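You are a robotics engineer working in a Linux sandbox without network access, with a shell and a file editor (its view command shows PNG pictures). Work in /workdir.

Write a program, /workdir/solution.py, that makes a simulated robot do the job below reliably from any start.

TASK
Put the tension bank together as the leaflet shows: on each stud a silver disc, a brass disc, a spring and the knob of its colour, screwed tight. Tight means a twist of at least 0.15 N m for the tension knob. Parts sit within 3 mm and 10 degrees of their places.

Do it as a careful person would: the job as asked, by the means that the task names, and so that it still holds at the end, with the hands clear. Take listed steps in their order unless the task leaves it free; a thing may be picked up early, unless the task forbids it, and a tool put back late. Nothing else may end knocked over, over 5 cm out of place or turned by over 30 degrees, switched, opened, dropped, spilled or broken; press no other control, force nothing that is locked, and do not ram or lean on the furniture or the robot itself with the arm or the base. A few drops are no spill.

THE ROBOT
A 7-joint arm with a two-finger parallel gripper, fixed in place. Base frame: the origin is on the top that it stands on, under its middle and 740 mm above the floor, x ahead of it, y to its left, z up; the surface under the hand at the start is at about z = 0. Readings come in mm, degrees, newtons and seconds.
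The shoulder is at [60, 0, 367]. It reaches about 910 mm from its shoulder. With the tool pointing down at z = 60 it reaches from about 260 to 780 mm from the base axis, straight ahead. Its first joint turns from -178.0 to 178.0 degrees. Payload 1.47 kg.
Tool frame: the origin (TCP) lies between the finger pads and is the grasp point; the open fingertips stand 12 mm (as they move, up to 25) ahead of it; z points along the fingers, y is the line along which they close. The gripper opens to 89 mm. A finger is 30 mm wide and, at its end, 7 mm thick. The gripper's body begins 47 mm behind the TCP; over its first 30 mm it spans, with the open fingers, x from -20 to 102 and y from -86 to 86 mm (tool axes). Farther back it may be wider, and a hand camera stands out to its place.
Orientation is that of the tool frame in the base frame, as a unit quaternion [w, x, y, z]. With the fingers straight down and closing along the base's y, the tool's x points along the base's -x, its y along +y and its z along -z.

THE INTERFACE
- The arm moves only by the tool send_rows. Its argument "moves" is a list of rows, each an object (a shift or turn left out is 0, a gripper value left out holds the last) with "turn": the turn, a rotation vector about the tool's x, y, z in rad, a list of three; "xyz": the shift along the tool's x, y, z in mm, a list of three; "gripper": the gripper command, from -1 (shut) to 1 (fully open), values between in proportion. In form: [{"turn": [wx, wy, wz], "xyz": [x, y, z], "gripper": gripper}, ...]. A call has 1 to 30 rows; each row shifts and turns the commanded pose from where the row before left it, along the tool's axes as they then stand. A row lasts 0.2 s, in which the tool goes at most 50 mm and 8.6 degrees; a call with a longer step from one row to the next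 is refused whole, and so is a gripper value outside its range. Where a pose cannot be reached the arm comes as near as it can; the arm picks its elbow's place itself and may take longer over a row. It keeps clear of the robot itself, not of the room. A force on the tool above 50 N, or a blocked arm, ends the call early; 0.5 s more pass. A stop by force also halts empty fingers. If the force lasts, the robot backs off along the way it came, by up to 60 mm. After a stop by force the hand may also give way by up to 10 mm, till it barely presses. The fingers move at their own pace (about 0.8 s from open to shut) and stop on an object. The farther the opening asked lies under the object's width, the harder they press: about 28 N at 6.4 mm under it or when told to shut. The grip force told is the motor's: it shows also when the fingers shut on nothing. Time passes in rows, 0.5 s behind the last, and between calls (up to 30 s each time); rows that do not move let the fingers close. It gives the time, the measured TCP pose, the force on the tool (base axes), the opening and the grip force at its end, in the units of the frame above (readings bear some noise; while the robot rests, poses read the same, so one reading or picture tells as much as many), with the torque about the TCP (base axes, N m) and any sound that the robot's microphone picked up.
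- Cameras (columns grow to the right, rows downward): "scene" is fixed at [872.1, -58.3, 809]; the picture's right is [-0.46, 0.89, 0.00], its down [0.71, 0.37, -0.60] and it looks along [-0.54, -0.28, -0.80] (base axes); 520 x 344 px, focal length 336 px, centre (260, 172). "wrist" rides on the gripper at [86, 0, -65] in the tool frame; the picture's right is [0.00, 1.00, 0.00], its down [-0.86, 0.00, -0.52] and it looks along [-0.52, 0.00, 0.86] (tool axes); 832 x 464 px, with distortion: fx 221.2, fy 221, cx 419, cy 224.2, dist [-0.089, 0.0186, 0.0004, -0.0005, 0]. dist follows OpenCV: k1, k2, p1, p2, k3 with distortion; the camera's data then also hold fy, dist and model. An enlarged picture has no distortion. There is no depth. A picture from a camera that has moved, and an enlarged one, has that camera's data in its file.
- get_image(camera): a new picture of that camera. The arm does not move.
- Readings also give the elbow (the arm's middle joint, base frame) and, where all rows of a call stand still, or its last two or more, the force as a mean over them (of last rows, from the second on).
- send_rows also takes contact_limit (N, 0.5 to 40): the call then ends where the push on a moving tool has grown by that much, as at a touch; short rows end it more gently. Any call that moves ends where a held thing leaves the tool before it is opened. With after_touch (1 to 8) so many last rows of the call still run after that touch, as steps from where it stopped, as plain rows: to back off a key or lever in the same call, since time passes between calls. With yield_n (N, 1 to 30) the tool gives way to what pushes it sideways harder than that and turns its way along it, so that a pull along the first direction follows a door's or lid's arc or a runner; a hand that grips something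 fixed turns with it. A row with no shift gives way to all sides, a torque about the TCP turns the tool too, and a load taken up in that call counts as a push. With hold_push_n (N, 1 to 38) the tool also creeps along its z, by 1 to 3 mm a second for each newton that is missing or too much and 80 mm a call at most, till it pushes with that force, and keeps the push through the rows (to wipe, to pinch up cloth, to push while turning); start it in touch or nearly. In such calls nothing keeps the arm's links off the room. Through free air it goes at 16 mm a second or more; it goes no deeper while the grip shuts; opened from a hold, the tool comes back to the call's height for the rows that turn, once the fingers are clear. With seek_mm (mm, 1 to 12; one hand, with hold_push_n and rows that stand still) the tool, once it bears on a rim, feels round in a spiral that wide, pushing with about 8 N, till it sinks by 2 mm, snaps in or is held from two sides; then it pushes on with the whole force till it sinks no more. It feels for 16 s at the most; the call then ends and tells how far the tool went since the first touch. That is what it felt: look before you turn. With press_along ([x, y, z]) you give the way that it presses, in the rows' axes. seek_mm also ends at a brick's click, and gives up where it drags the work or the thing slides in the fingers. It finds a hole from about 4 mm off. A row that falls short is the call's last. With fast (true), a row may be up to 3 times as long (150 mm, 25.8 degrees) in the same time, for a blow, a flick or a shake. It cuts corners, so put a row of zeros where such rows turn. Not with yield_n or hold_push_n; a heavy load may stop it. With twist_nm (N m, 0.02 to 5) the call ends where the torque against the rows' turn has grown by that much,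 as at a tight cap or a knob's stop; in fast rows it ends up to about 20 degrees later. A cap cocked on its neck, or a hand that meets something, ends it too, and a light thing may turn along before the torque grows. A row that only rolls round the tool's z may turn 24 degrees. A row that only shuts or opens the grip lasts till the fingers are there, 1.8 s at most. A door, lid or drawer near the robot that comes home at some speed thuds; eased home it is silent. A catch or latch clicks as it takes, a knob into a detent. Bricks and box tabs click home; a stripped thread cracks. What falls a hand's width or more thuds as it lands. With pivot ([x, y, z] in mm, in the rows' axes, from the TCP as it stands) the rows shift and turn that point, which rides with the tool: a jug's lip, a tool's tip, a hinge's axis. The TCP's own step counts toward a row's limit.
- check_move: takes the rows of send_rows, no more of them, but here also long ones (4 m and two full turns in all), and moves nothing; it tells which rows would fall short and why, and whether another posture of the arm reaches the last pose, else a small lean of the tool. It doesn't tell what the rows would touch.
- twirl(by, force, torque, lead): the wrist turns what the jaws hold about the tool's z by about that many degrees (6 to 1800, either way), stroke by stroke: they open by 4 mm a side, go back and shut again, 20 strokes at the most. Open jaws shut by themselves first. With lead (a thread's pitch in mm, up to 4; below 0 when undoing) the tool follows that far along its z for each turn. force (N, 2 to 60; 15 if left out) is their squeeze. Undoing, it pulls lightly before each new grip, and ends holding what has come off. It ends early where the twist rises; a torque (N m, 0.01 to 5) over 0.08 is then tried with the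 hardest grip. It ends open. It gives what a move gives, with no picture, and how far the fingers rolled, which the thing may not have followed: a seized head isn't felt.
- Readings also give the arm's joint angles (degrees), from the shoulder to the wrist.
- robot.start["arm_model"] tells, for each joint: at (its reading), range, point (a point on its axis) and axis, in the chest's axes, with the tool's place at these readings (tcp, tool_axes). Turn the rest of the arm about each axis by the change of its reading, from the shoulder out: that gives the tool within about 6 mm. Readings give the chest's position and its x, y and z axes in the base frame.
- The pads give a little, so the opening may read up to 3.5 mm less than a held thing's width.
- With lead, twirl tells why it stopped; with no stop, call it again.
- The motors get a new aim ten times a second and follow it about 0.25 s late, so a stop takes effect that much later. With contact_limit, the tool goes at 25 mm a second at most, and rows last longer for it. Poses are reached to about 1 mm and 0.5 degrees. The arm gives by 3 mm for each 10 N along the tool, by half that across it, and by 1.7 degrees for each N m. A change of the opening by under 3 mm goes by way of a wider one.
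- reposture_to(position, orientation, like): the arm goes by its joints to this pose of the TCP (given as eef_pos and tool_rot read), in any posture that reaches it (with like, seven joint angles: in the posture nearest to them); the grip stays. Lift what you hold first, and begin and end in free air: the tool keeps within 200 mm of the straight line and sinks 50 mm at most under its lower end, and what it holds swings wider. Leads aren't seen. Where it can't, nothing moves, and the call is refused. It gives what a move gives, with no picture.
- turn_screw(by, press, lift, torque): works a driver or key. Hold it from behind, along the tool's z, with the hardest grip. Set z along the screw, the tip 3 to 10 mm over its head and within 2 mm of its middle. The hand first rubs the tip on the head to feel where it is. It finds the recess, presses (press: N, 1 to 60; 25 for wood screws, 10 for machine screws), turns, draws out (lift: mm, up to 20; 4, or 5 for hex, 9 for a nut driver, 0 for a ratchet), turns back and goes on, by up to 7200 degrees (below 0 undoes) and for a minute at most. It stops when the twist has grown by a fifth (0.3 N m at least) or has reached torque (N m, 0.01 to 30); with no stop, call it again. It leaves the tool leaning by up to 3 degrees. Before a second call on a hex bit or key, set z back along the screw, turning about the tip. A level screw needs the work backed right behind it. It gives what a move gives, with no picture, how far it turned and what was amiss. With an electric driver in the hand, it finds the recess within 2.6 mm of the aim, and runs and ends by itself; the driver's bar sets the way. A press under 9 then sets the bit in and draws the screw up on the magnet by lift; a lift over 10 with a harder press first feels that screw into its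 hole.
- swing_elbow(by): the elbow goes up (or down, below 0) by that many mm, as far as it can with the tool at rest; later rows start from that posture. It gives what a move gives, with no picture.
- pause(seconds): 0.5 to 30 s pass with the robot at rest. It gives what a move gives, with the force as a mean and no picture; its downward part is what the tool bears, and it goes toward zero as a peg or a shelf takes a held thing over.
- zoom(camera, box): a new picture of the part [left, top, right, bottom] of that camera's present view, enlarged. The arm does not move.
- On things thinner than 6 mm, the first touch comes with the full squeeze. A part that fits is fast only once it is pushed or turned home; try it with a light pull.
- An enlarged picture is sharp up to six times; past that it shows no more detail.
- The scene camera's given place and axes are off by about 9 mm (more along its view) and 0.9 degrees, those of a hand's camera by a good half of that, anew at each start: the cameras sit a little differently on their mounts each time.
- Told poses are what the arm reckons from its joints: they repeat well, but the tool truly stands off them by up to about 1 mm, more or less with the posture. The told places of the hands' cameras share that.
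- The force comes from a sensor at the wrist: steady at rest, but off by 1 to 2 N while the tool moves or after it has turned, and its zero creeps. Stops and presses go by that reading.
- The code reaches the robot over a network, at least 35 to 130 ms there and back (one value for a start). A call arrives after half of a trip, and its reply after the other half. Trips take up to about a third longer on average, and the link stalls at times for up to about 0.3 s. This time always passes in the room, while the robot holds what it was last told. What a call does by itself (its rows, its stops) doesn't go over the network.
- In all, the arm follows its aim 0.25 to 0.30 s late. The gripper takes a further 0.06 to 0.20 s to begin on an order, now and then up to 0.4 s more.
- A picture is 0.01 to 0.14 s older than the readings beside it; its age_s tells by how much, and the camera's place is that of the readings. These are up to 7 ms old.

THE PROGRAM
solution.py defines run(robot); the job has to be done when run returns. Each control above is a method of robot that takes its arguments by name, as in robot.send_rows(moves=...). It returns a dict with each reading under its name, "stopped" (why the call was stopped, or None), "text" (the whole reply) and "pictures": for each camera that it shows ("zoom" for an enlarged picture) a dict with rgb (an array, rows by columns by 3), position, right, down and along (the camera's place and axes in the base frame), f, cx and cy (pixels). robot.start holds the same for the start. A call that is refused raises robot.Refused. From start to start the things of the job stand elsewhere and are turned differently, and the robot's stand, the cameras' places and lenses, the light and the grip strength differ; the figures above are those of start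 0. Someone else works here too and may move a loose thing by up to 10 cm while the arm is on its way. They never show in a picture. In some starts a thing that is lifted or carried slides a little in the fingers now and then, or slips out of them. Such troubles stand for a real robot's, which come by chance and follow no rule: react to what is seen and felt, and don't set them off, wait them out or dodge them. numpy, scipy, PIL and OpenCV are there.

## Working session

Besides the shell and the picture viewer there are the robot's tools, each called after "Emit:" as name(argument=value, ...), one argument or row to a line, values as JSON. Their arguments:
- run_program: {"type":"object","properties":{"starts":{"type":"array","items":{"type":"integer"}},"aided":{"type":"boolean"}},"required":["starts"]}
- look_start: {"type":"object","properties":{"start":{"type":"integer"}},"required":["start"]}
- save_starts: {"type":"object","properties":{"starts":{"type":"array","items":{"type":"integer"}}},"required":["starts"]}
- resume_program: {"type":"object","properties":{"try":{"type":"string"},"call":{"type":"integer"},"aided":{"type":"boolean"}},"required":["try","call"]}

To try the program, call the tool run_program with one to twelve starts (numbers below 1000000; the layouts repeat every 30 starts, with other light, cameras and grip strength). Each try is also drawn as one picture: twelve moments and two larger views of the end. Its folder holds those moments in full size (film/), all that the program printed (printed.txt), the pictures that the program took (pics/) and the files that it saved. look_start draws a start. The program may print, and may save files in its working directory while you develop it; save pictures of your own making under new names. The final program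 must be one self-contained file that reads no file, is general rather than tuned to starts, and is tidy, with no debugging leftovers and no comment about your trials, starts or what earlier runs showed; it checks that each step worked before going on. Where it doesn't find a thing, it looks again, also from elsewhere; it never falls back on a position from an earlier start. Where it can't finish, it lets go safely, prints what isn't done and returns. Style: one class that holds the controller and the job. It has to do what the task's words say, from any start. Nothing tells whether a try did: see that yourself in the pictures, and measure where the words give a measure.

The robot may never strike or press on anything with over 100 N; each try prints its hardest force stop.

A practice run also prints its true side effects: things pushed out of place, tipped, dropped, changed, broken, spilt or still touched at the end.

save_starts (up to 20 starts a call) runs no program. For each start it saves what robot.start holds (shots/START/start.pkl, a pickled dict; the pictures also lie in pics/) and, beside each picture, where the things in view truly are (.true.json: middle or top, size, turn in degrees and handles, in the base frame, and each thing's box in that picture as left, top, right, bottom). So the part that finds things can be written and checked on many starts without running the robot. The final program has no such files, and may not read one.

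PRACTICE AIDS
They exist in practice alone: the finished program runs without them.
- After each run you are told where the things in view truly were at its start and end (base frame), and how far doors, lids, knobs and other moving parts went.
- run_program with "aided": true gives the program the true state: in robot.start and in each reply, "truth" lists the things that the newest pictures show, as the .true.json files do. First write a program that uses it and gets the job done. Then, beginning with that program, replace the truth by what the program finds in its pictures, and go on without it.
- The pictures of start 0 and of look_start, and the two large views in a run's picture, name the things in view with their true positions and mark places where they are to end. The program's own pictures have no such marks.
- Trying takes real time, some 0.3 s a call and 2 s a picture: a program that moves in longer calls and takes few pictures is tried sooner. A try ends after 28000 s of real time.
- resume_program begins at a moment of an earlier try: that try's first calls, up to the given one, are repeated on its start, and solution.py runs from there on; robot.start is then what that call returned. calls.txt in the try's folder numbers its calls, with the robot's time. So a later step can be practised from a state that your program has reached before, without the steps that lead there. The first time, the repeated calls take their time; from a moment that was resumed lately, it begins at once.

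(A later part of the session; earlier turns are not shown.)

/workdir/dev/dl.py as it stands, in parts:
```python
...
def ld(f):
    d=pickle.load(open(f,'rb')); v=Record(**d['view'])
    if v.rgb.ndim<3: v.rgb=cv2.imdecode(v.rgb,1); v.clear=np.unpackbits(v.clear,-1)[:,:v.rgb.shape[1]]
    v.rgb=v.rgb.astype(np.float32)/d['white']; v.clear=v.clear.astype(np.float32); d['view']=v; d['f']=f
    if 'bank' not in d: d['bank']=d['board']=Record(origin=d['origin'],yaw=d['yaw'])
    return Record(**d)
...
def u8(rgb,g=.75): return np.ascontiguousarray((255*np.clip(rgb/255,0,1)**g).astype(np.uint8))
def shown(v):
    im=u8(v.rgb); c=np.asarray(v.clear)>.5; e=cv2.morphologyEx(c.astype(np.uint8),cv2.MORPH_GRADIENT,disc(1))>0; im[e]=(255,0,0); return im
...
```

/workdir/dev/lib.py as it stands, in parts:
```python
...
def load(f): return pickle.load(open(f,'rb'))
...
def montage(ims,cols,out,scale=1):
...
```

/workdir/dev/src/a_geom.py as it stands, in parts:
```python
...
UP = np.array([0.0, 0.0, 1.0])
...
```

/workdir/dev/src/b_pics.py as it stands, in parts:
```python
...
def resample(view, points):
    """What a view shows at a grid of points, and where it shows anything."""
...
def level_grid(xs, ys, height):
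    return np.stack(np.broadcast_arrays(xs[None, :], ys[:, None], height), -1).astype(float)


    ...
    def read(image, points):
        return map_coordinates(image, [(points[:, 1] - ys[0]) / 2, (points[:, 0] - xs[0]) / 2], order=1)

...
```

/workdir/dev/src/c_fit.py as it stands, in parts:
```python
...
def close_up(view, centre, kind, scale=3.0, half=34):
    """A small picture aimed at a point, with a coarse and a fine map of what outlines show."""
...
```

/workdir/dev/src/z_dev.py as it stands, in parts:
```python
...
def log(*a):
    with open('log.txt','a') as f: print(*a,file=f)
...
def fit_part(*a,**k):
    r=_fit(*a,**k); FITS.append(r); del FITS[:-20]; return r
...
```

```bash
cd /workdir && ls runs | tail -30; for s in 19 29 3 4 6 7 8 11 13 15; do echo "=== $s"; grep -E "^(MOUNT|CHAOS|SETBACK|SETDOWN|SITS|REFUSED)" runs/017_start$s/log.txt | cut -c1-110 | awk '{printf "%s | ", $0} END{print ""}' | sed 's/SETBACK solution.Setback://g; s/SETBACK//g; s/views [0-9] \[[^]]*\]//g' | cut -c1-2500; done
```

```text
012_start56
013_start1
013_start21
014_start1
014_start12
015_start1
015_start12
015_start21
016_start10
016_start14
016_start18
016_start19
016_start2
016_start22
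016_start23
016_start25
016_start26
016_start29
016_start5
016_start9
017_start11
017_start13
017_start15
017_start19
017_start29
017_start3
017_start4
017_start6
017_start7
017_start8
=== 19
MOUNT silver 0 | CHAOS flip silver | SETDOWN silver [8.9 0.0 18.6] ax[0.58 0.00 0.82] s0.00 | MOUNT silver 0 | REFUSED reposture_to it found no way there; nothing moved | SITS silver 0.2  | MOUNT silver 1 | CHAOS drop silver |  <run_path>.Setback: chaos | MOUNT silver 1 | SITS silver 1.1  | MOUNT silver 2 | SITS silver 1.3  | MOUNT silver 3 |  <run_path>.Setback: a silver disc has moved | MOUNT silver 3 |  <run_path>.Setback: a silver disc is not where it was | MOUNT silver 3 | MOUNT brass 0 | SITS brass -0.2  | MOUNT brass 1 | SITS brass 0.9  | MOUNT brass 2 | CHAOS drop brass |  <run_path>.Setback: chaos | MOUNT brass 2 | SITS brass -0.3  | MOUNT spring 0 | CHAOS flip spring | SETDOWN spring [10.3 -0.0 18.0] ax[0.58 -0.00 0.82] s0.00 | MOUNT spring 0 | SETDOWN spring [10.6 -0.0 17.9] ax[0.58 0.00 0.82] s0.00 | MOUNT spring 0 | SITS spring -0.0  | MOUNT spring 1 | CHAOS drop spring |  <run_path>.Setback: chaos | MOUNT spring 1 |  <run_path>.Setback: found no way to take a spring | MOUNT spring 1 |  <run_path>.Setback: a spring is not where it was | MOUNT spring 1 |  <run_path>.Setback: found no way to take a spring | MOUNT spring 1 |  <run_path>.Setback: a spring is not where it was | MOUNT spring 1 |  <run_path>.Setback: a spring is not where it was | MOUNT spring 1 |  <run_path>.Setback: found no way to take a spring | MOUNT spring 1 |  <run_path>.Setback: found no way to take a spring | MOUNT spring 1 |  <run_path>.Setback: found no way to take a spring | MOUNT spring 1 |  <run_path>.Setback: found no way to take a spring | MOUNT spring 2 |  <run_path>.Setback: found no way to take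 a spring | MOUNT spring 2 |  <run_path>.Setback: found no way to take a spring | MOUNT spring 2 |  <run_path>.Setback: found no way to take a spring | MOUNT spring 2 |  <run_path>.Setback: found no way to take a spring | 
=== 29
MOUNT silver 0 | CHAOS flip silver | SETDOWN silver [9.1 -0.0 19.1] ax[0.57 -0.00 0.82] s0.00 |  <run_path>.Setback: a move ended early (stopped in row 5: the arm was blocked (hand on something outsi | SETDOWN silver [9.1 -0.0 19.1] ax[0.57 -0.00 0.82] s0.00 | MOUNT silver 0 | SETDOWN silver [9.1 -0.0 19.1] ax[0.57 -0.00 0.82] s0.00 |  <run_path>.Setback: a move ended early (stopped in row 5: the arm was blocked (hand on something outsi | SETDOWN silver [9.1 -0.0 19.1] ax[0.57 -0.00 0.82] s0.00 | MOUNT silver 0 | SETDOWN silver [9.1 -0.0 19.1] ax[0.57 -0.00 0.82] s0.00 |  <run_path>.Setback: a move ended early (stopped in row 6: the arm was blocked (hand on something outsi | SETDOWN silver [9.1 -0.0 19.1] ax[0.57 -0.00 0.82] s0.00 | MOUNT silver 0 | SETDOWN silver [9.1 -0.0 19.1] ax[0.57 -0.00 0.82] s0.00 |  <run_path>.Setback: a move ended early (stopped in row 5: the arm was blocked (hand on something outsi | SETDOWN silver [9.1 -0.0 19.1] ax[0.57 -0.00 0.82] s0.00 | MOUNT silver 0 | SETDOWN silver [9.1 -0.0 19.1] ax[0.57 -0.00 0.82] s0.00 |  <run_path>.Setback: a move ended early (stopped in row 6: the arm was blocked (hand on something outsi | SETDOWN silver [9.1 -0.0 19.1] ax[0.57 -0.00 0.82] s0.00 | MOUNT silver 0 | SETDOWN silver [9.1 -0.0 19.1] ax[0.57 -0.00 0.82] s0.00 |  <run_path>.Setback: a move ended early (stopped in row 6: the arm was blocked (hand on something outsi | SETDOWN silver [9.1 -0.0 19.1] ax[0.57 -0.00 0.82] s0.00 | MOUNT silver 0 | SETDOWN silver [9.1 -0.0 19.1] ax[0.57 -0.00 0.82] s0.00 |  <run_path>.Setback: a move ended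 early (stopped in row 7: the arm was blocked (hand on something outsi | SETDOWN silver [9.1 -0.0 19.1] ax[0.57 -0.00 0.82] s0.00 | MOUNT silver 0 | SETDOWN silver [9.1 -0.0 19.1] ax[0.57 -0.00 0.82] s0.00 |  <run_path>.Setback: a move ended early (stopped in row 7: the arm was blocked (hand on something outsi | SETDOWN silver [9.1 -0.0 19.1] ax[0.57 -0.00 0.82] s0.00 | MOUNT silver 0 | SETDOWN silver [9.1 -0.0 19.1] ax[0.57 -0.00 0.82] s0.00 |  <run_path>.Setback: a move ended early (stopped in row 8: the arm was blocked (hand on something outsi | SETDOWN silver [9.1 -0.0 19.1] ax[0.57 -0.00 0.82] s0.00 | MOUNT silver 0 | SETDOWN silver [9.1 -0.0 19.1] ax[0.57 -0.00 0.82] s0.00 |  <run_path>.Setback: a move ended early (stopped in row 10: the arm was blocked (hand on something outs | SETDOWN silver [9.1 -0.0 19.1] ax[0.57 -0.00 0.82] s0.00 | MOUNT silver 1 | SETDOWN silver [9.1 -0.0 19.1] ax[0.57 -0.00 0.82] s0
=== 3
MOUNT silver 0 | SITS silver 2.3  | MOUNT silver 1 | CHAOS drop silver |  <run_path>.Setback: chaos | MOUNT silver 1 | SITS silver 2.2  | MOUNT silver 2 | CHAOS drop silver |  <run_path>.Setback: chaos | MOUNT silver 2 | SITS silver 0.3  | MOUNT silver 3 | CHAOS flip silver | SETDOWN silver [1.0 -0.0 23.8] ax[0.64 0.00 0.76] s0.00 | MOUNT silver 3 | SITS silver 3.6  | MOUNT brass 0 | SITS brass -1.7  | MOUNT brass 1 | CHAOS drop brass |  <run_path>.Setback: chaos | MOUNT brass 1 | SITS brass -0.5  | MOUNT brass 2 | CHAOS drop brass |  <run_path>.Setback: chaos | MOUNT brass 2 | SITS brass -2.4  | MOUNT brass 3 | CHAOS flip brass | SETDOWN brass [-10.5 0.0 17.5] ax[-0.91 -0.00 0.42] s0.00 | MOUNT brass 3 |  <run_path>.Setback: what looked like a brass disc is a yellow knob | MOUNT brass 3 | SITS brass -2.7  | MOUNT spring 0 | CHAOS drop spring |  <run_path>.Setback: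 chaos | MOUNT spring 0 |  <run_path>.Setback: a spring has moved | MOUNT spring 0 |  <run_path>.Setback: a spring is not where it was | MOUNT spring 0 | SITS spring -0.3  | MOUNT spring 1 | SITS spring -0.1  | MOUNT spring 2 | SETDOWN spring [13.7 -0.0 23.4] ax[1.00 -0.00 -0.06] s0.00 | MOUNT spring 2 | SITS spring -0.4  | MOUNT spring 3 | CHAOS drop spring |  <run_path>.Setback: chaos | MOUNT spring 3 | SETDOWN spring [13.4 0.0 22.3] ax[0.90 -0.00 -0.44] s0.00 | MOUNT spring 3 | SITS spring -0.6  | MOUNT yellow 0 | CHAOS flip yellow | SETDOWN yellow [8.1 -0.0 20.1] ax[0.58 -0.00 0.82] s0.00 | MOUNT yellow 0 | SETDOWN yellow [9.1 -0.0 19.6] ax[0.57 0.00 0.82] s0.00 | MOUNT yellow 0 | SITS yellow 6.7  | MOUNT green 1 | SITS green 5.7  | MOUNT red 2 | CHAOS drop red |  <run_path>.Setback: chaos | MOUNT red 2 | SETDOWN red [-4.0 -0.0 18.7] ax[-0.56 0.47 -0.69] s0.00 | MOUNT red 2 | SITS red 5.8  | MOUNT blue 3 | CHAOS drop blue |  <run_path>.Setback: chaos | MOUNT blue 3 | SITS blue 5.8  | 
=== 4
REFUSED reposture_to it found no way there; nothing moved | REFUSED reposture_to it found no way there; nothing moved | REFUSED reposture_to it found no way there; nothing moved | REFUSED reposture_to it found no way there; nothing moved | MOUNT silver 0 | SITS silver 0.0  | MOUNT silver 1 | SITS silver 1.1  | MOUNT silver 2 | SITS silver 0.5  | MOUNT silver 3 | CHAOS drop silver |  <run_path>.Setback: chaos | MOUNT silver 3 | SITS silver 0.1  | MOUNT brass 0 | CHAOS flip brass | SETDOWN brass [7.6 -0.0 19.6] ax[0.57 0.00 0.82] s0.00 | REFUSED reposture_to it found no way there; nothing moved | REFUSED reposture_to it found no way there; nothing moved | REFUSED reposture_to it found no way there; nothing moved |  <run_path>.Setback: a move ended early (stopped in row 5: the arm was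 blocked (forearm on something ou | SETDOWN brass [7.6 -0.0 19.6] ax[0.57 0.00 0.82] s0.00 | MOUNT brass 0 | SETDOWN brass [7.6 -0.0 19.6] ax[0.57 0.00 0.82] s0.00 |  <run_path>.Setback: a move ended early (stopped in row 4: the arm was blocked (forearm on something ou | SETDOWN brass [7.6 -0.0 19.6] ax[0.57 0.00 0.82] s0.00 | MOUNT brass 0 | SETDOWN brass [7.6 -0.0 19.6] ax[0.57 0.00 0.82] s0.00 |  <run_path>.Setback: a move ended early (stopped in row 4: the arm was blocked (forearm on something ou | SETDOWN brass [7.6 -0.0 19.6] ax[0.57 0.00 0.82] s0.00 | MOUNT brass 0 | SETDOWN brass [7.6 -0.0 19.6] ax[0.57 0.00 0.82] s0.00 |  <run_path>.Setback: a move ended early (stopped in row 4: the arm was blocked (forearm on something ou | SETDOWN brass [7.6 -0.0 19.6] ax[0.57 0.00 0.82] s0.00 | MOUNT brass 0 | SETDOWN brass [7.6 -0.0 19.6] ax[0.57 0.00 0.82] s0.00 |  <run_path>.Setback: a move ended early (stopped in row 4: the arm was blocked (forearm on something ou | SETDOWN brass [7.6 -0.0 19.6] ax[0.57 0.00 0.82] s0.00 | MOUNT brass 0 | SETDOWN brass [7.6 -0.0 19.6] ax[0.57 0.00 0.82] s0.00 |  <run_path>.Setback: a move ended early (stopped in row 4: the arm was blocked (forearm on something ou | SETDOWN brass [7.6 -0.0 19.6] ax[0.57 0.00 0.82] s0.00 | MOUNT brass 0 | SETDOWN brass [7.6 -0.0 19.6] ax[0.57 0.00 0.82] s0.00 |  <run_path>.Setback: a move ended early (stopped in row 4: the arm was blocked (forearm on something ou | SETDOWN brass [7.6 -0.0 19.6] ax[0.57 0.00 0.82] s0.00 | MOUNT brass 0 | SETDOWN brass [7.6 -0.0 19.6] ax[0.57 0.00 0.82] s0.00 |  <run_path>.Setback: a move ended early (stopped in row 4: the arm was blocked (forearm on something ou | SETDOWN brass [7.6 -
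=== 6
MOUNT silver 0 | CHAOS drop silver |  <run_path>.Setback: chaos | MOUNT silver 0 | SITS silver -0.1  | MOUNT silver 1 | CHAOS drop silver |  <run_path>.Setback: chaos | MOUNT silver 1 | SITS silver 0.3  | MOUNT silver 2 | SITS silver 0.4  | MOUNT silver 3 | SITS silver 0.4  | MOUNT brass 0 | SITS brass -0.2  | MOUNT brass 1 | SITS brass -0.2  | MOUNT brass 2 | CHAOS flip brass | SETDOWN brass [8.1 0.0 19.7] ax[0.58 -0.00 0.82] s0.00 |  <run_path>.Setback: a move ended early (stopped in row 10: the arm was blocked (hand on something outs | SETDOWN brass [8.1 0.0 19.7] ax[0.58 -0.00 0.82] s0.00 | MOUNT brass 2 | SETDOWN brass [8.1 0.0 19.7] ax[0.58 -0.00 0.82] s0.00 |  <run_path>.Setback: a move ended early (stopped in row 9: the arm was blocked (hand on something outsi | SETDOWN brass [8.1 0.0 19.7] ax[0.58 -0.00 0.82] s0.00 | MOUNT brass 2 | SETDOWN brass [8.1 0.0 19.7] ax[0.58 -0.00 0.82] s0.00 |  <run_path>.Setback: a move ended early (stopped in row 10: the arm was blocked (hand on something outs | SETDOWN brass [8.1 0.0 19.7] ax[0.58 -0.00 0.82] s0.00 | MOUNT brass 2 | SETDOWN brass [8.1 0.0 19.7] ax[0.58 -0.00 0.82] s0.00 |  <run_path>.Setback: a move ended early (stopped in row 9: the arm was blocked (hand on something outsi | SETDOWN brass [8.1 0.0 19.7] ax[0.58 -0.00 0.82] s0.00 | MOUNT brass 2 | SETDOWN brass [8.1 0.0 19.7] ax[0.58 -0.00 0.82] s0.00 |  <run_path>.Setback: a move ended early (stopped in row 11: the arm was blocked (hand on something outs | SETDOWN brass [8.1 0.0 19.7] ax[0.58 -0.00 0.82] s0.00 | MOUNT brass 2 | SETDOWN brass [8.1 0.0 19.7] ax[0.58 -0.00 0.82] s0.00 |  <run_path>.Setback: a move ended early (stopped in row 11: the arm was blocked (hand on something outs | SETDOWN brass [8.1 0.0 19.7] ax[0.58 -0.00 0.82] s0.00 | MOUNT brass 2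 | SETDOWN brass [8.1 0.0 19.7] ax[0.58 -0.00 0.82] s0.00 |  <run_path>.Setback: a move ended early (stopped in row 11: the arm was blocked (hand on something outs | SETDOWN brass [8.1 0.0 19.7] ax[0.58 -0.00 0.82] s0.00 | MOUNT brass 2 | SETDOWN brass [8.1 0.0 19.7] ax[0.58 -0.00 0.82] s0.00 |  <run_path>.Setback: a move ended early (stopped in row 10: the arm was blocked (hand on something outs | SETDOWN brass [8.1 0.0 19.7] ax[0.58 -0.00 0.82] s0.00 | MOUNT brass 2 | SETDOWN brass [8.1 0.0 19.7] ax[0.58 -0.00 0.82] s0.00 |  <run_path>.Setback: a move ended early (stopped in row 10: the arm was blocked (hand on something outs | SETDOWN brass [8.1 0.0 19.7] ax[0.58 -0.00 0.82] s0.00 | MOUNT bras
=== 7
REFUSED reposture_to it found no way there; nothing moved | REFUSED reposture_to it found no way there; nothing moved | REFUSED reposture_to it found no way there; nothing moved | REFUSED reposture_to it found no way there; nothing moved | MOUNT silver 0 | SITS silver 0.1  | MOUNT silver 1 | CHAOS drop silver |  <run_path>.Setback: chaos | MOUNT silver 1 | SITS silver 0.3  | MOUNT silver 2 | CHAOS drop silver |  <run_path>.Setback: chaos | MOUNT silver 2 | SITS silver 0.2  | MOUNT silver 3 | CHAOS drop silver | MOUNT brass 0 | CHAOS drop brass |  <run_path>.Setback: chaos | MOUNT brass 0 | SITS brass None  |  <run_path>.Setback: a brass disc is not on its stud | MOUNT brass 0 | SITS brass 6.4  | MOUNT brass 1 | CHAOS flip brass | SETDOWN brass [8.1 -0.0 19.9] ax[0.58 0.00 0.82] s0.00 |  <run_path>.Setback: a move ended early (stopped in row 10: the arm was blocked (forearm on something o | SETDOWN brass [8.1 -0.0 19.9] ax[0.58 0.00 0.82] s0.00 | MOUNT brass 1 | SETDOWN brass [8.1 -0.0 19.9] ax[0.58 0.00 0.82] s0.00 |  <run_path>.Setback: a move ended early (stopped in row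 11: the arm was blocked (forearm on something o | SETDOWN brass [8.1 -0.0 19.9] ax[0.58 0.00 0.82] s0.00 | MOUNT brass 1 | SETDOWN brass [8.1 -0.0 19.9] ax[0.58 0.00 0.82] s0.00 |  <run_path>.Setback: a move ended early (stopped in row 11: the arm was blocked (forearm on something o | SETDOWN brass [8.1 -0.0 19.9] ax[0.58 0.00 0.82] s0.00 | MOUNT brass 1 | SETDOWN brass [8.1 -0.0 19.9] ax[0.58 0.00 0.82] s0.00 |  <run_path>.Setback: a move ended early (stopped in row 11: the arm was blocked (forearm on something o | SETDOWN brass [8.1 -0.0 19.9] ax[0.58 0.00 0.82] s0.00 | MOUNT brass 1 | SETDOWN brass [8.1 -0.0 19.9] ax[0.58 0.00 0.82] s0.00 |  <run_path>.Setback: a move ended early (stopped in row 11: the arm was blocked (forearm on something o | SETDOWN brass [8.1 -0.0 19.9] ax[0.58 0.00 0.82] s0.00 | MOUNT brass 1 | SETDOWN brass [8.1 -0.0 19.9] ax[0.58 0.00 0.82] s0.00 |  <run_path>.Setback: a move ended early (stopped in row 11: the arm was blocked (forearm on something o | SETDOWN brass [8.1 -0.0 19.9] ax[0.58 0.00 0.82] s0.00 | MOUNT brass 1 | SETDOWN brass [8.1 -0.0 19.9] ax[0.58 0.00 0.82] s0.00 |  <run_path>.Setback: a move ended early (stopped in row 11: the arm was blocked (forearm on something o | SETDOWN brass [8.1 -0.0 19.9] ax[0.58 0.00 0.82] s0.00 | MOUNT brass 1 | SETDOWN brass [8.1 -0.0 19.9] ax[0.58 0.00 0.82] s0.00 |  <run_path>.Setback: a move ended early (stopped in
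=== 8
MOUNT silver 0 |  <run_path>.Setback: what looked like a silver disc is a brass disc | MOUNT silver 0 | SITS silver 1.0  | MOUNT silver 1 | SITS silver 0.4  | MOUNT silver 2 | SITS silver 0.4  | MOUNT silver 3 | SITS silver 1.0  | MOUNT brass 0 | SITS brass -0.2  | MOUNT brass 1 | CHAOS drop brass |  <run_path>.Setback: chaos | MOUNT brass 1 | SITS brass -0.4  | MOUNT brass 2 | CHAOS flip brass | SETDOWN brass [9.5 -0.0 16.2] ax[0.57 -0.00 0.82] s0.00 |  <run_path>.Setback: a move ended early (stopped in row 11: the arm was blocked (hand on something outs | SETDOWN brass [9.5 -0.0 16.2] ax[0.57 -0.00 0.82] s0.00 | MOUNT brass 2 | SETDOWN brass [9.5 -0.0 16.2] ax[0.57 -0.00 0.82] s0.00 |  <run_path>.Setback: a move ended early (stopped in row 11: the arm was blocked (hand on something outs | SETDOWN brass [9.5 -0.0 16.2] ax[0.57 -0.00 0.82] s0.00 | MOUNT brass 2 | SETDOWN brass [9.5 -0.0 16.2] ax[0.57 -0.00 0.82] s0.00 |  <run_path>.Setback: a move ended early (stopped in row 11: the arm was blocked (hand on something outs | SETDOWN brass [9.5 -0.0 16.2] ax[0.57 -0.00 0.82] s0.00 | MOUNT brass 2 | SETDOWN brass [9.5 -0.0 16.2] ax[0.57 -0.00 0.82] s0.00 |  <run_path>.Setback: a move ended early (stopped in row 11: the arm was blocked (hand on something outs | SETDOWN brass [9.5 -0.0 16.2] ax[0.57 -0.00 0.82] s0.00 | MOUNT brass 2 | SETDOWN brass [9.5 -0.0 16.2] ax[0.57 -0.00 0.82] s0.00 |  <run_path>.Setback: a move ended early (stopped in row 11: the arm was blocked (hand on something outs | SETDOWN brass [9.5 -0.0 16.2] ax[0.57 -0.00 0.82] s0.00 | MOUNT brass 2 | SETDOWN brass [9.5 -0.0 16.2] ax[0.57 -0.00 0.82] s0.00 |  <run_path>.Setback: a move ended early (stopped in row 11: the arm was blocked (hand on something outs | SETDOWN brass [9.5 -0.0 16.2] ax[0.57 -0.00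 0.82] s0.00 | MOUNT brass 2 | SETDOWN brass [9.5 -0.0 16.2] ax[0.57 -0.00 0.82] s0.00 |  <run_path>.Setback: a move ended early (stopped in row 11: the arm was blocked (hand on something outs | SETDOWN brass [9.5 -0.0 16.2] ax[0.57 -0.00 0.82] s0.00 | MOUNT brass 2 | SETDOWN brass [9.5 -0.0 16.2] ax[0.57 -0.00 0.82] s0.00 |  <run_path>.Setback: a move ended early (stopped in row 11: the arm was blocked (hand on something outs | SETDOWN brass [9.5 -0.0 16.2] ax[0.57 -0.00 0.82] s0.00 | MOUNT brass 2 | SETDOWN brass [9.5 -0.0 16.2] ax[0.57 -0.00 0.82] s0.00 |  <run_path>.Setback: a move ended early (stopped in row 11: the arm was blocked (hand on something outs | SETDOWN brass [9.5 -0.0 16.2] ax
=== 11
MOUNT silver 0 | CHAOS drop silver |  <run_path>.Setback: what looked like a silver disc is a brass disc | MOUNT silver 0 | SITS silver 0.5  | MOUNT silver 1 | CHAOS drop silver |  <run_path>.Setback: chaos | MOUNT silver 1 | SITS silver 0.5  | MOUNT silver 2 | SITS silver 0.5  | MOUNT silver 3 | SITS silver 0.5  | MOUNT brass 0 | SITS brass -0.2  | MOUNT brass 1 | CHAOS drop brass |  <run_path>.Setback: chaos | MOUNT brass 1 | SITS brass -0.6  | MOUNT brass 2 | CHAOS drop brass |  <run_path>.Setback: chaos | MOUNT brass 2 | SITS brass 5.4  | MOUNT brass 3 |  <run_path>.Setback: what looked like a brass disc is a yellow knob | MOUNT brass 3 | MOUNT spring 0 | CHAOS flip spring | SETDOWN spring [11.3 -0.0 21.0] ax[0.57 -0.00 0.82] s0.00 | MOUNT spring 0 | SETDOWN spring [12.0 0.0 23.7] ax[0.57 -0.00 0.82] s0.00 | MOUNT spring 0 | SITS spring -0.0  | MOUNT spring 1 | SITS spring 0.0  | MOUNT spring 2 | CHAOS flip spring | SETDOWN spring [10.6 0.0 18.5] ax[0.57 0.00 0.82] s0.00 | MOUNT spring 2 | SETDOWN spring [10.3 0.0 18.6] ax[0.58 -0.00 0.82] s0.00 | MOUNT spring 2 | SITS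 spring 5.1  | MOUNT yellow 0 | SITS yellow 6.2  | MOUNT green 1 | SITS green 5.7  | MOUNT red 2 | SITS red 6.1  | 
=== 13
MOUNT silver 0 | CHAOS flip silver | SETDOWN silver [9.1 0.0 20.0] ax[0.57 -0.00 0.82] s0.00 |  <run_path>.Setback: a move ended early (stopped in row 11: the arm was blocked (hand on something outs | SETDOWN silver [9.1 0.0 20.0] ax[0.57 -0.00 0.82] s0.00 | MOUNT silver 0 | SETDOWN silver [9.1 0.0 20.0] ax[0.57 -0.00 0.82] s0.00 |  <run_path>.Setback: a move ended early (stopped in row 11: the arm was blocked (hand on something outs | SETDOWN silver [9.1 0.0 20.0] ax[0.57 -0.00 0.82] s0.00 | MOUNT silver 0 | SETDOWN silver [9.1 0.0 20.0] ax[0.57 -0.00 0.82] s0.00 |  <run_path>.Setback: a move ended early (stopped in row 11: the arm was blocked (hand on something outs | SETDOWN silver [9.1 0.0 20.0] ax[0.57 -0.00 0.82] s0.00 | MOUNT silver 0 | SETDOWN silver [9.1 0.0 20.0] ax[0.57 -0.00 0.82] s0.00 |  <run_path>.Setback: a move ended early (stopped in row 11: the arm was blocked (hand on something outs | SETDOWN silver [9.1 0.0 20.0] ax[0.57 -0.00 0.82] s0.00 | MOUNT silver 0 | SETDOWN silver [9.1 0.0 20.0] ax[0.57 -0.00 0.82] s0.00 |  <run_path>.Setback: a move ended early (stopped in row 11: the arm was blocked (hand on something outs | SETDOWN silver [9.1 0.0 20.0] ax[0.57 -0.00 0.82] s0.00 | MOUNT silver 0 | SETDOWN silver [9.1 0.0 20.0] ax[0.57 -0.00 0.82] s0.00 |  <run_path>.Setback: a move ended early (stopped in row 11: the arm was blocked (hand on something outs | SETDOWN silver [9.1 0.0 20.0] ax[0.57 -0.00 0.82] s0.00 | MOUNT silver 0 | SETDOWN silver [9.1 0.0 20.0] ax[0.57 -0.00 0.82] s0.00 |  <run_path>.Setback: a move ended early (stopped in row 11: the arm was blocked (hand on something outs | SETDOWN silver [9.1 0.0 20.0] ax[0.57 -0.00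 0.82] s0.00 | MOUNT silver 0 | SETDOWN silver [9.1 0.0 20.0] ax[0.57 -0.00 0.82] s0.00 |  <run_path>.Setback: a move ended early (stopped in row 11: the arm was blocked (hand on something outs | SETDOWN silver [9.1 0.0 20.0] ax[0.57 -0.00 0.82] s0.00 | MOUNT silver 0 | SETDOWN silver [9.1 0.0 20.0] ax[0.57 -0.00 0.82] s0.00 | SITS silver 0.1  | MOUNT silver 1 | CHAOS flip silver | SETDOWN silver [8.5 0.0 19.2] ax[0.57 -0.00 0.82] s0.00 |  <run_path>.Setback: a move ended early (stopped in row 12: the arm was blocked (hand on something outs | SETDOWN silver [8.5 0.0 19.2] ax[0.57 -0.00 0.82] s0.00 | MOUNT silver 1 | SETDOWN silver [8.5 0.0 19.2] ax[0.57 -0.00 0.82] s0.00 |  <run_path>.Setback: a move ended early (stopped in row 12: the arm was blocked (hand on something outs | SETDOWN silver [8.5 0.0 19.2] ax[0
=== 15
MOUNT silver 0 | SITS silver 0.6  | MOUNT silver 1 | CHAOS flip silver | SETDOWN silver [8.6 0.0 18.7] ax[0.57 -0.00 0.82] s0.00 |  <run_path>.Setback: a move ended early (stopped in row 6: the arm was blocked (hand on something outsi | SETDOWN silver [8.6 0.0 18.7] ax[0.57 -0.00 0.82] s0.00 | MOUNT silver 1 | SETDOWN silver [8.6 0.0 18.7] ax[0.57 -0.00 0.82] s0.00 |  <run_path>.Setback: a move ended early (stopped in row 7: the arm was blocked (hand on something outsi | SETDOWN silver [8.6 0.0 18.7] ax[0.57 -0.00 0.82] s0.00 | MOUNT silver 1 | SETDOWN silver [8.6 0.0 18.7] ax[0.57 -0.00 0.82] s0.00 |  <run_path>.Setback: a move ended early (stopped in row 7: the arm was blocked (hand on something outsi | SETDOWN silver [8.6 0.0 18.7] ax[0.57 -0.00 0.82] s0.00 | MOUNT silver 1 | SETDOWN silver [8.6 0.0 18.7] ax[0.57 -0.00 0.82] s0.00 |  <run_path>.Setback: a move ended early (stopped in row 7: the arm was blocked (hand on something outsi | SETDOWN silver [8.6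 0.0 18.7] ax[0.57 -0.00 0.82] s0.00 | MOUNT silver 1 | SETDOWN silver [8.6 0.0 18.7] ax[0.57 -0.00 0.82] s0.00 |  <run_path>.Setback: a move ended early (stopped in row 7: the arm was blocked (hand on something outsi | SETDOWN silver [8.6 0.0 18.7] ax[0.57 -0.00 0.82] s0.00 | MOUNT silver 1 | SETDOWN silver [8.6 0.0 18.7] ax[0.57 -0.00 0.82] s0.00 |  <run_path>.Setback: a move ended early (stopped in row 7: the arm was blocked (hand on something outsi | SETDOWN silver [8.6 0.0 18.7] ax[0.57 -0.00 0.82] s0.00 | MOUNT silver 1 | SETDOWN silver [8.6 0.0 18.7] ax[0.57 -0.00 0.82] s0.00 |  <run_path>.Setback: a move ended early (stopped in row 7: the arm was blocked (hand on something outsi | MOUNT silver 1 |  <run_path>.Setback: a move ended early (stopped in row 3: the held thing left the tool; the commanded  | MOUNT silver 1 |  <run_path>.Setback: found no way to take a silver disc | MOUNT silver 1 | SETDOWN silver [14.5 -0.0 25.1] ax[0.57 0.00 0.82] s0.00 |  <run_path>.Setback: a move ended early (stopped in row 8: the arm was blocked (hand on something outsi | SETDOWN silver [14.5 -0.0 25.1] ax[0.57 0.00 0.82] s0.00 | MOUNT silver 2 | SETDOWN silver [14.5 -0.0 25.1] ax[0.57 0.00 0.82] s0.00 |  <run_path>.Setback: a move ended early (stopped in row 9: the arm was blocked (hand on something outsi | SETDOWN silver [14.5 -0.0 25.1] ax[0.57 0.00 0.82] s0.00 | MOUNT silver 2 | SETDOWN silver [14.5 -0.0 25.1] ax[0.57 0.00 0.82] s0.00 |  <run_path>.Setback: a move ended early (stopped in row 8: the arm was bl
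```

```bash
cd /workdir && ls runs/017_start19 | grep -v pkl | head -20; cat > dev/lg.py <<'E'
import sys,re
f='/workdir/runs/%s/log.txt'%sys.argv[1]
a=sys.argv[2]; n=int(sys.argv[3]); calls=len(sys.argv)>4
L=open(f).read().split('\n'); 
k=int(a.split('@')[1]) if '@' in a else 1; a=a.split('@')[0]
i=[j for j,l in enumerate(L) if re.search(a,l)][k-1]
out=[l for l in L[i:] if calls or not l.startswith('  #')][:n]
for l in out: print(l.replace('<run_path>.Setback: ','')[:int(sys.argv[4]) if calls else 170])
E
python3 dev/lg.py 017_start19 "CHAOS drop silver" 75
```

```text
calls.txt
film
film.png
log.txt
pics
printed.txt
solution.py
CHAOS drop silver
 pic 26 examine [128 356 109 80 5]
A silver [134.8 419.6 18.5] ax[0.00 0.00 1.00] s0.77 TRUE lower tension disc d[0.2 0.4 0.5] tilt 0
GRASP silver [134.8 419.6 18.5] ax[0.00 0.00 1.00] s0.77 [134.5 418.1 35.0 79.9 5.0] 50 True TRUE lower tension disc d[0.2 0.4 0.5] tilt 0
 pic 27 pick [134 418 73 80 5]
GRASP silver [134.9 419.7 18.5] ax[0.00 0.00 1.00] s0.77 [134.6 418.2 35.0 79.9 5.0] 50 False TRUE lower tension disc d[0.1 0.3 0.5] tilt 0
SETBACK chaos
 pic 28 scan [306 284 179 50 10]
MOUNT silver 1
 pic 29 examine [126 291 109 78 5]
A silver [134.8 354.4 18.5] ax[0.00 0.00 1.00] s0.75 TRUE lower tension disc d[0.2 0.6 0.5] tilt 0
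GRASP silver [134.8 354.4 18.5] ax[0.00 0.00 1.00] s0.75 [134.5 352.9 35.0 78.2 5.0] 50 True TRUE lower tension disc d[0.2 0.6 0.5] tilt 0
 pic 30 pick [135 353 73 78 5]
GRASP silver [134.8 354.6 18.5] ax[0.00 0.00 1.00] s0.75 [134.5 353.1 35.0 78.2 5.0] 50 False TRUE lower tension disc d[0.2 0.4 0.5] tilt 0
 pic 31 thread_on [360 335 123 48 5]
HOLD silver [0.1 -0.0 15.1] ax[0.08 0.00 -1.00] s0.00 -> silver [0.2 0.2 15.0] ax[0.09 -0.01 -1.00] s0.00 [0.58 0.39 0.42 0.25 0.25 0.54 0.39 0.40 0.25 0.26 0.52 0.34 0.3
SHIFT True [1, 2, 3] [-0.31 0.47 0.00] total [-0.4 -0.5 -0.0] 0.00
HOLE silver 1 [0.00 0.00]
 pic 32 foot_on_stud [361 335 122 48 5]
SITS silver 1.1 views 1 [0.34 0.35]
MOUNT silver 2
 pic 33 examine [180 293 109 69 5]
A silver [199.5 354.6 18.5] ax[0.00 0.00 1.00] s0.68 TRUE lower tension disc d[0.5 0.4 0.5] tilt 0
GRASP silver [199.5 354.6 18.5] ax[0.00 0.00 1.00] s0.68 [198.9 353.2 35.0 68.6 5.0] 50 True TRUE lower tension disc d[0.5 0.4 0.5] tilt 0
 pic 34 pick [199 353 73 69 5]
GRASP silver [199.7 354.5 18.5] ax[0.00 0.00 1.00] s0.68 [199.1 353.1 35.0 68.6 5.0] 50 False TRUE lower tension disc d[0.3 0.5 0.5] tilt 0
 pic 35 thread_on [426 335 123 42 5]
HOLD silver [0.4 0.0 15.1] ax[0.09 -0.00 -1.00] s0.00 -> silver [0.5 0.2 14.9] ax[0.09 -0.01 -1.00] s0.00 [0.64 0.44 0.44 0.24 0.35 0.61 0.44 0.42 0.25 0.18 0.58 0.42 0.4
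SHIFT True [2, 3] [-0.02 0.64 0.00] total [-0.4 0.1 -0.0] 0.00
HOLE silver 1 [0.00 0.00]
 pic 36 foot_on_stud [425 335 122 42 5]
SITS silver 1.3 views 1 [0.38 0.39]
MOUNT silver 3
 pic 37 examine [305 291 128 50 5]
A silver [341.6 344.4 30.5] ax[0.00 0.00 1.00] s0.61 TRUE lower tension disc d[0.4 0.6 0.5] tilt 180
GRASP silver [341.6 344.4 30.5] ax[0.00 0.00 1.00] s0.61 [336.9 346.0 53.1 -19.3 0.0] 42 True TRUE lower tension disc d[0.4 0.6 0.5] tilt 180
 pic 38 pick [337 346 91 -19 0]
SETBACK a silver disc has moved
MOUNT silver 3
 pic 39 examine [304 292 121 51 5]
 pic 40 scan [302 288 180 51 10]
SETBACK a silver disc is not where it was
MOUNT silver 3
 pic 41 scan [393 265 140 85 10]
 pic 42 scan [190 269 139 65 10]
 pic 43 scan [504 340 140 -7 10]
 pic 44 scan [712 269 140 66 10]
 pic 45 scan [79 268 139 106 10]
 pic 46 scan [326 153 140 -18 10]
 pic 47 scan [261 82 140 126 10]
 pic 48 scan [508 114 140 15 10]
 pic 49 scan [670 166 139 -28 10]
 pic 50 scan [104 187 140 -138 10]
 pic 51 scan [360 454 139 57 10]
 pic 52 scan [187 450 140 63 10]
 pic 53 scan [574 445 139 85 10]
 pic 54 scan [665 457 125 37 20]
 pic 55 scan [29 449 140 66 10]
MOUNT brass 0
 pic 56 examine [543 377 113 38 5]
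A brass [589.2 420.2 18.5] ax[0.00 0.00 1.00] s0.69 TRUE upper tension disc d[0.8 -0.2 0.5] tilt 0
GRASP brass [589.2 420.2 18.5] ax[0.00 0.00 1.00] s0.69 [588.0 419.2 37.0 38.4 5.0] 50 True TRUE upper tension disc d[0.8 -0.2 0.5] tilt 0
 pic 57 pick [588 419 75 38 5]
GRASP brass [589.4 420.3 18.5] ax[0.00 0.00 1.00] s0.69 [588.2 419.3 37.0 38.4 5.0] 50 False TRUE upper tension disc d[0.6 -0.3 0.5] tilt 0
 pic 58 thread_on [296 335 126 55 5]
HOLD brass [-0.2 -0.0 19.2] ax[0.09 0.00 -1.00] s0.00 -> brass [-0.4 0.4 19.0] ax[0.08 -0.02 -1.00] s0.00 [0.65 0.46 0.46 0.28 0.12 0.62 0.47 0.45 0.29 0.04 0.60 0.45 0.4
SHIFT True [1, 2] [0.02 -0.78 0.00] total [-0.4 -0.7 -0.0] 0.00
HOLE brass 3 [0.00 -1.50]
 pic 59 foot_on_stud [296 334 126 55 5]
SITS brass -0.2 views 1 [0.58 0.58]
MOUNT brass 1
 pic 60 examine [604 380 113 35 5]
A brass [654.1 420.2 18.5] ax[0.00 0.00 1.00] s0.68 TRUE upper tension disc d[0.9 -0.2 0.5] tilt 0
GRASP brass [654.1 420.2 18.5] ax[0.00 0.00 1.00] s0.68 [652.8 419.3 37.0 35.3 5.0] 50 True TRUE upper tension disc d[0.9 -0.2 0.5] tilt 0
 pic 61 pick [653 419 75 35 5]
```

```bash
cd /workdir && export OMP_NUM_THREADS=1 OPENBLAS_NUM_THREADS=1 && python3 - <<'E'
exec(open('dev/dl.py').read())
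ims=[]
for n in (28,37,38,39,40,41):
    d=ld('runs/017_start19/v%03d.pkl'%n); ims.append(cv2.resize(shown(d.view),(832,464)))
    print(n,[(u['name'],np.round(u['centre'],1),u.get('tilt')) for u in d.truth if 'lower' in u['name']])
montage(ims,2,'dev/m.png',0.9)
E
```

```text
28 [('lower tension disc', array([298., 334.,  31.]), 180), ('lower tension disc', array([343., 344.,  31.]), 180), ('lower tension disc', array([200., 355.,  19.]), 0), ('lower tension disc', array([135., 355.,  19.]), 0)]
37 [('lower tension disc', array([298., 334.,  31.]), 180), ('lower tension disc', array([342., 345.,  31.]), 180), ('lower tension disc', array([428., 335.,  31.]), 0), ('lower tension disc', array([363., 335.,  34.]), 13)]
38 [('lower tension disc', array([298., 334.,  31.]), 180), ('lower tension disc', array([342., 345.,  31.]), 180), ('lower tension disc', array([428., 335.,  31.]), 0), ('lower tension disc', array([363., 335.,  34.]), 13)]
39 [('lower tension disc', array([298., 334.,  31.]), 180), ('lower tension disc', array([342., 345.,  31.]), 180), ('lower tension disc', array([428., 335.,  31.]), 0), ('lower tension disc', array([363., 335.,  34.]), 13)]
40 [('lower tension disc', array([298., 334.,  31.]), 180), ('lower tension disc', array([342., 345.,  31.]), 180), ('lower tension disc', array([428., 335.,  31.]), 0), ('lower tension disc', array([363., 335.,  34.]), 13)]
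41 [('lower tension disc', array([298., 334.,  31.]), 180), ('lower tension disc', array([342., 345.,  31.]), 180), ('lower tension disc', array([428., 335.,  31.]), 0), ('lower tension disc', array([363., 335.,  34.]), 13)]
```

View /workdir/dev/m.png

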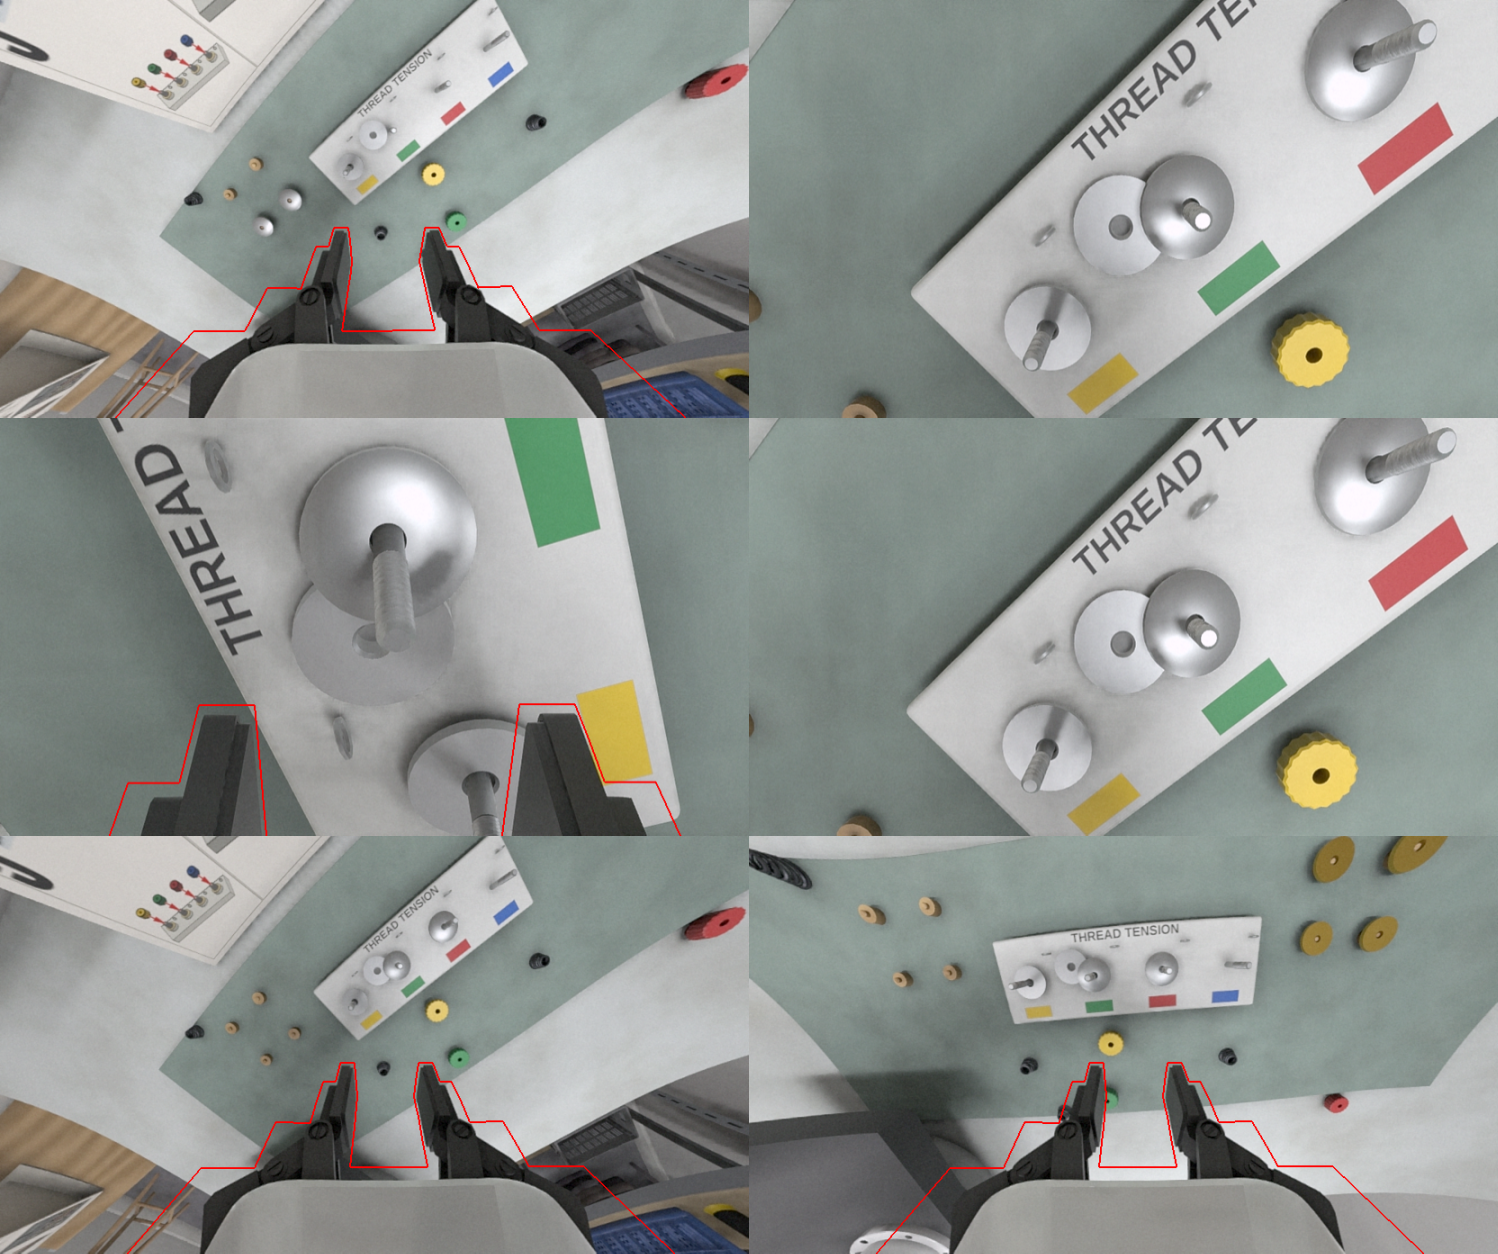

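```bash
cd /workdir && for f in $(grep -l "left the tool" runs/01[0-6]*/log.txt runs/00*/log.txt 2>/dev/null); do echo "== $f"; grep -B3 -m2 "^  #.*left the tool" $f | cut -c1-200; done; echo; grep -c "slipped out" runs/01*/log.txt | grep -v ":0"; ls runs | wc -l; du -sh runs
```

```text
== runs/014_start12/log.txt
chest position: [-0.0, -0.1, 367.1]
chest axes: [[1.0, 0.0, 0.0], [0.0, 1.0, 0.0], [0.0, 0.0, 1.0]]
stopped in row 2: it sank and bears again, or is held from two sides; the commanded pose is now the measured one
  #108 send_rows t188 r5.3 [332.4 288.4 144.5] q [44 5 2 148 -0 23 0] w0.0 F [-0.2 -0.3 0.3] stopped in row 6: the held thing left the tool; the commanded pose is now the measured one
== runs/015_start12/log.txt
  #497 send_rows t1095 r1.0 [364.9 -101.9 35.6] q [-19 22 2 160 4 -7 -4] w27.5 F [0.4 0.1 0.0] 
  #498 send_rows t1096 r1.1 [364.4 -101.4 43.7] q [-19 20 1 161 4 -6 -4] w27.5 F [0.3 0.2 -0.5] 
  #499 send_rows t1098 r1.2 [364.8 -100.6 120.4] q [-14 -2 -4 164 -1 13 1] w27.5 F [0.2 -0.1 -0.1] 
  #500 reposture_to t1100 r3.2 [334.2 158.1 132.8] q [29 -6 1 165 -0 16 0] w0.0 F [-0.2 -0.1 -0.1] stopped: the held thing left the tool
== runs/016_start10/log.txt
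  #107 send_rows t152 r2.6 [685.2 91.0 35.3] q [8 53 0 90 -0 32 0] w31.7 F [0.1 0.2 0.2] 
  #108 send_rows t153 r1.4 [684.8 91.1 43.0] q [8 52 0 90 -0 33 0] w31.7 F [0.0 0.3 0.0] 
  #109 send_rows t155 r1.8 [683.8 91.3 120.0] q [8 42 0 93 -1 40 0] w31.7 F [0.0 0.0 0.1] 
  #110 reposture_to t157 r2.2 [464.9 -9.1 124.2] q [2 10 -3 146 -8 21 53] w0.0 F [-0.1 0.2 0.3] stopped: the held thing left the tool
== runs/016_start2/log.txt
  #450 send_rows t624 r3.1 [580.0 -325.2 35.4] q [-31 50 -1 95 1 29 0] w28.2 F [0.1 0.1 0.0] 
  #451 send_rows t625 r2.6 [580.0 -325.4 43.4] q [-31 49 -1 96 1 30 0] w28.2 F [0.0 0.2 -0.1] 
  #452 send_rows t626 r1.9 [580.2 -325.4 120.4] q [-32 40 -0 98 1 38 -1] w28.2 F [0.0 0.0 -0.1] 
  #453 reposture_to t628 r2.8 [547.1 -75.2 132.6] q [-9 20 -0 128 -0 27 0] w0.0 F [0.1 0.2 0.3] stopped: the held thing left the tool

46
3.7G	runs
```

```bash
cd /workdir && export OMP_NUM_THREADS=1 OPENBLAS_NUM_THREADS=1 && cat > dev/t_dome.py <<'E'
exec(open('dev/dl.py').read())
out=[]
for f in sorted(glob.glob('runs/01[567]*/v*.pkl')):
    d=pickle.load(open(f,'rb'))
    if d['tag'] not in ('examine','pick') or not d['truth']: continue
    c=d['centre']; u=min(d['truth'],key=lambda u:np.linalg.norm(np.array(u['centre'])-c))
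    if 'disc' not in u['name'] or np.linalg.norm(np.array(u['centre'])-c)>8: continue
    d=ld(f); kind='silver' if 'lower' in u['name'] else 'brass'
    t=u.get('tilt') or 0
    if 8<t<172: continue
    ax=UP*(1 if t<90 else -1)
    p=fit_part([close_up(d.view,np.array(u['centre'],float)-.5*UP,kind)],kind,np.array(u['centre'],float)-.5*UP,ax,(1,1,0),0)
    g=level_grid(np.arange(-20,20.1,.5),np.arange(-20,20.1,.5),2.)+p.centre
    rgb,cl=resample(d.view,g)
    out.append((f,d.tag,kind,t,rgb,cl,p.centre,d.view.origin))
pickle.dump(out,open('dev/dome.pkl','wb')); print(len(out), sum(o[3]>90 for o in out))
E
time python3 dev/t_dome.py
```

```text
408 34
real	0m37.211s
user	0m31.885s
sys	0m1.789s
```

```bash
cd /workdir && export OMP_NUM_THREADS=1 OPENBLAS_NUM_THREADS=1 && python3 - <<'E'
exec(open('dev/dl.py').read())
o=pickle.load(open('dev/dome.pkl','rb'))
rng=np.random.default_rng(0)
ims=[]
def grp(k,flip): return [x for x in o if x[2]==k and (x[3]>90)==flip]
for k,flip,n in (('silver',False,54),('silver',True,36),('brass',False,54),('brass',True,18)):
    g=grp(k,flip); print(k,flip,len(g))
    g=[g[i] for i in np.linspace(0,len(g)-1,min(n,len(g))).astype(int)] if g else []
    ims+=[u8(x[4]) for x in g]; ims+=[np.zeros((81,81,3),np.uint8)]*((-len(g))%18)
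montage(ims,18,'dev/m.png',1)
E
```

```text
silver False 203
silver True 30
brass False 171
brass True 4
```

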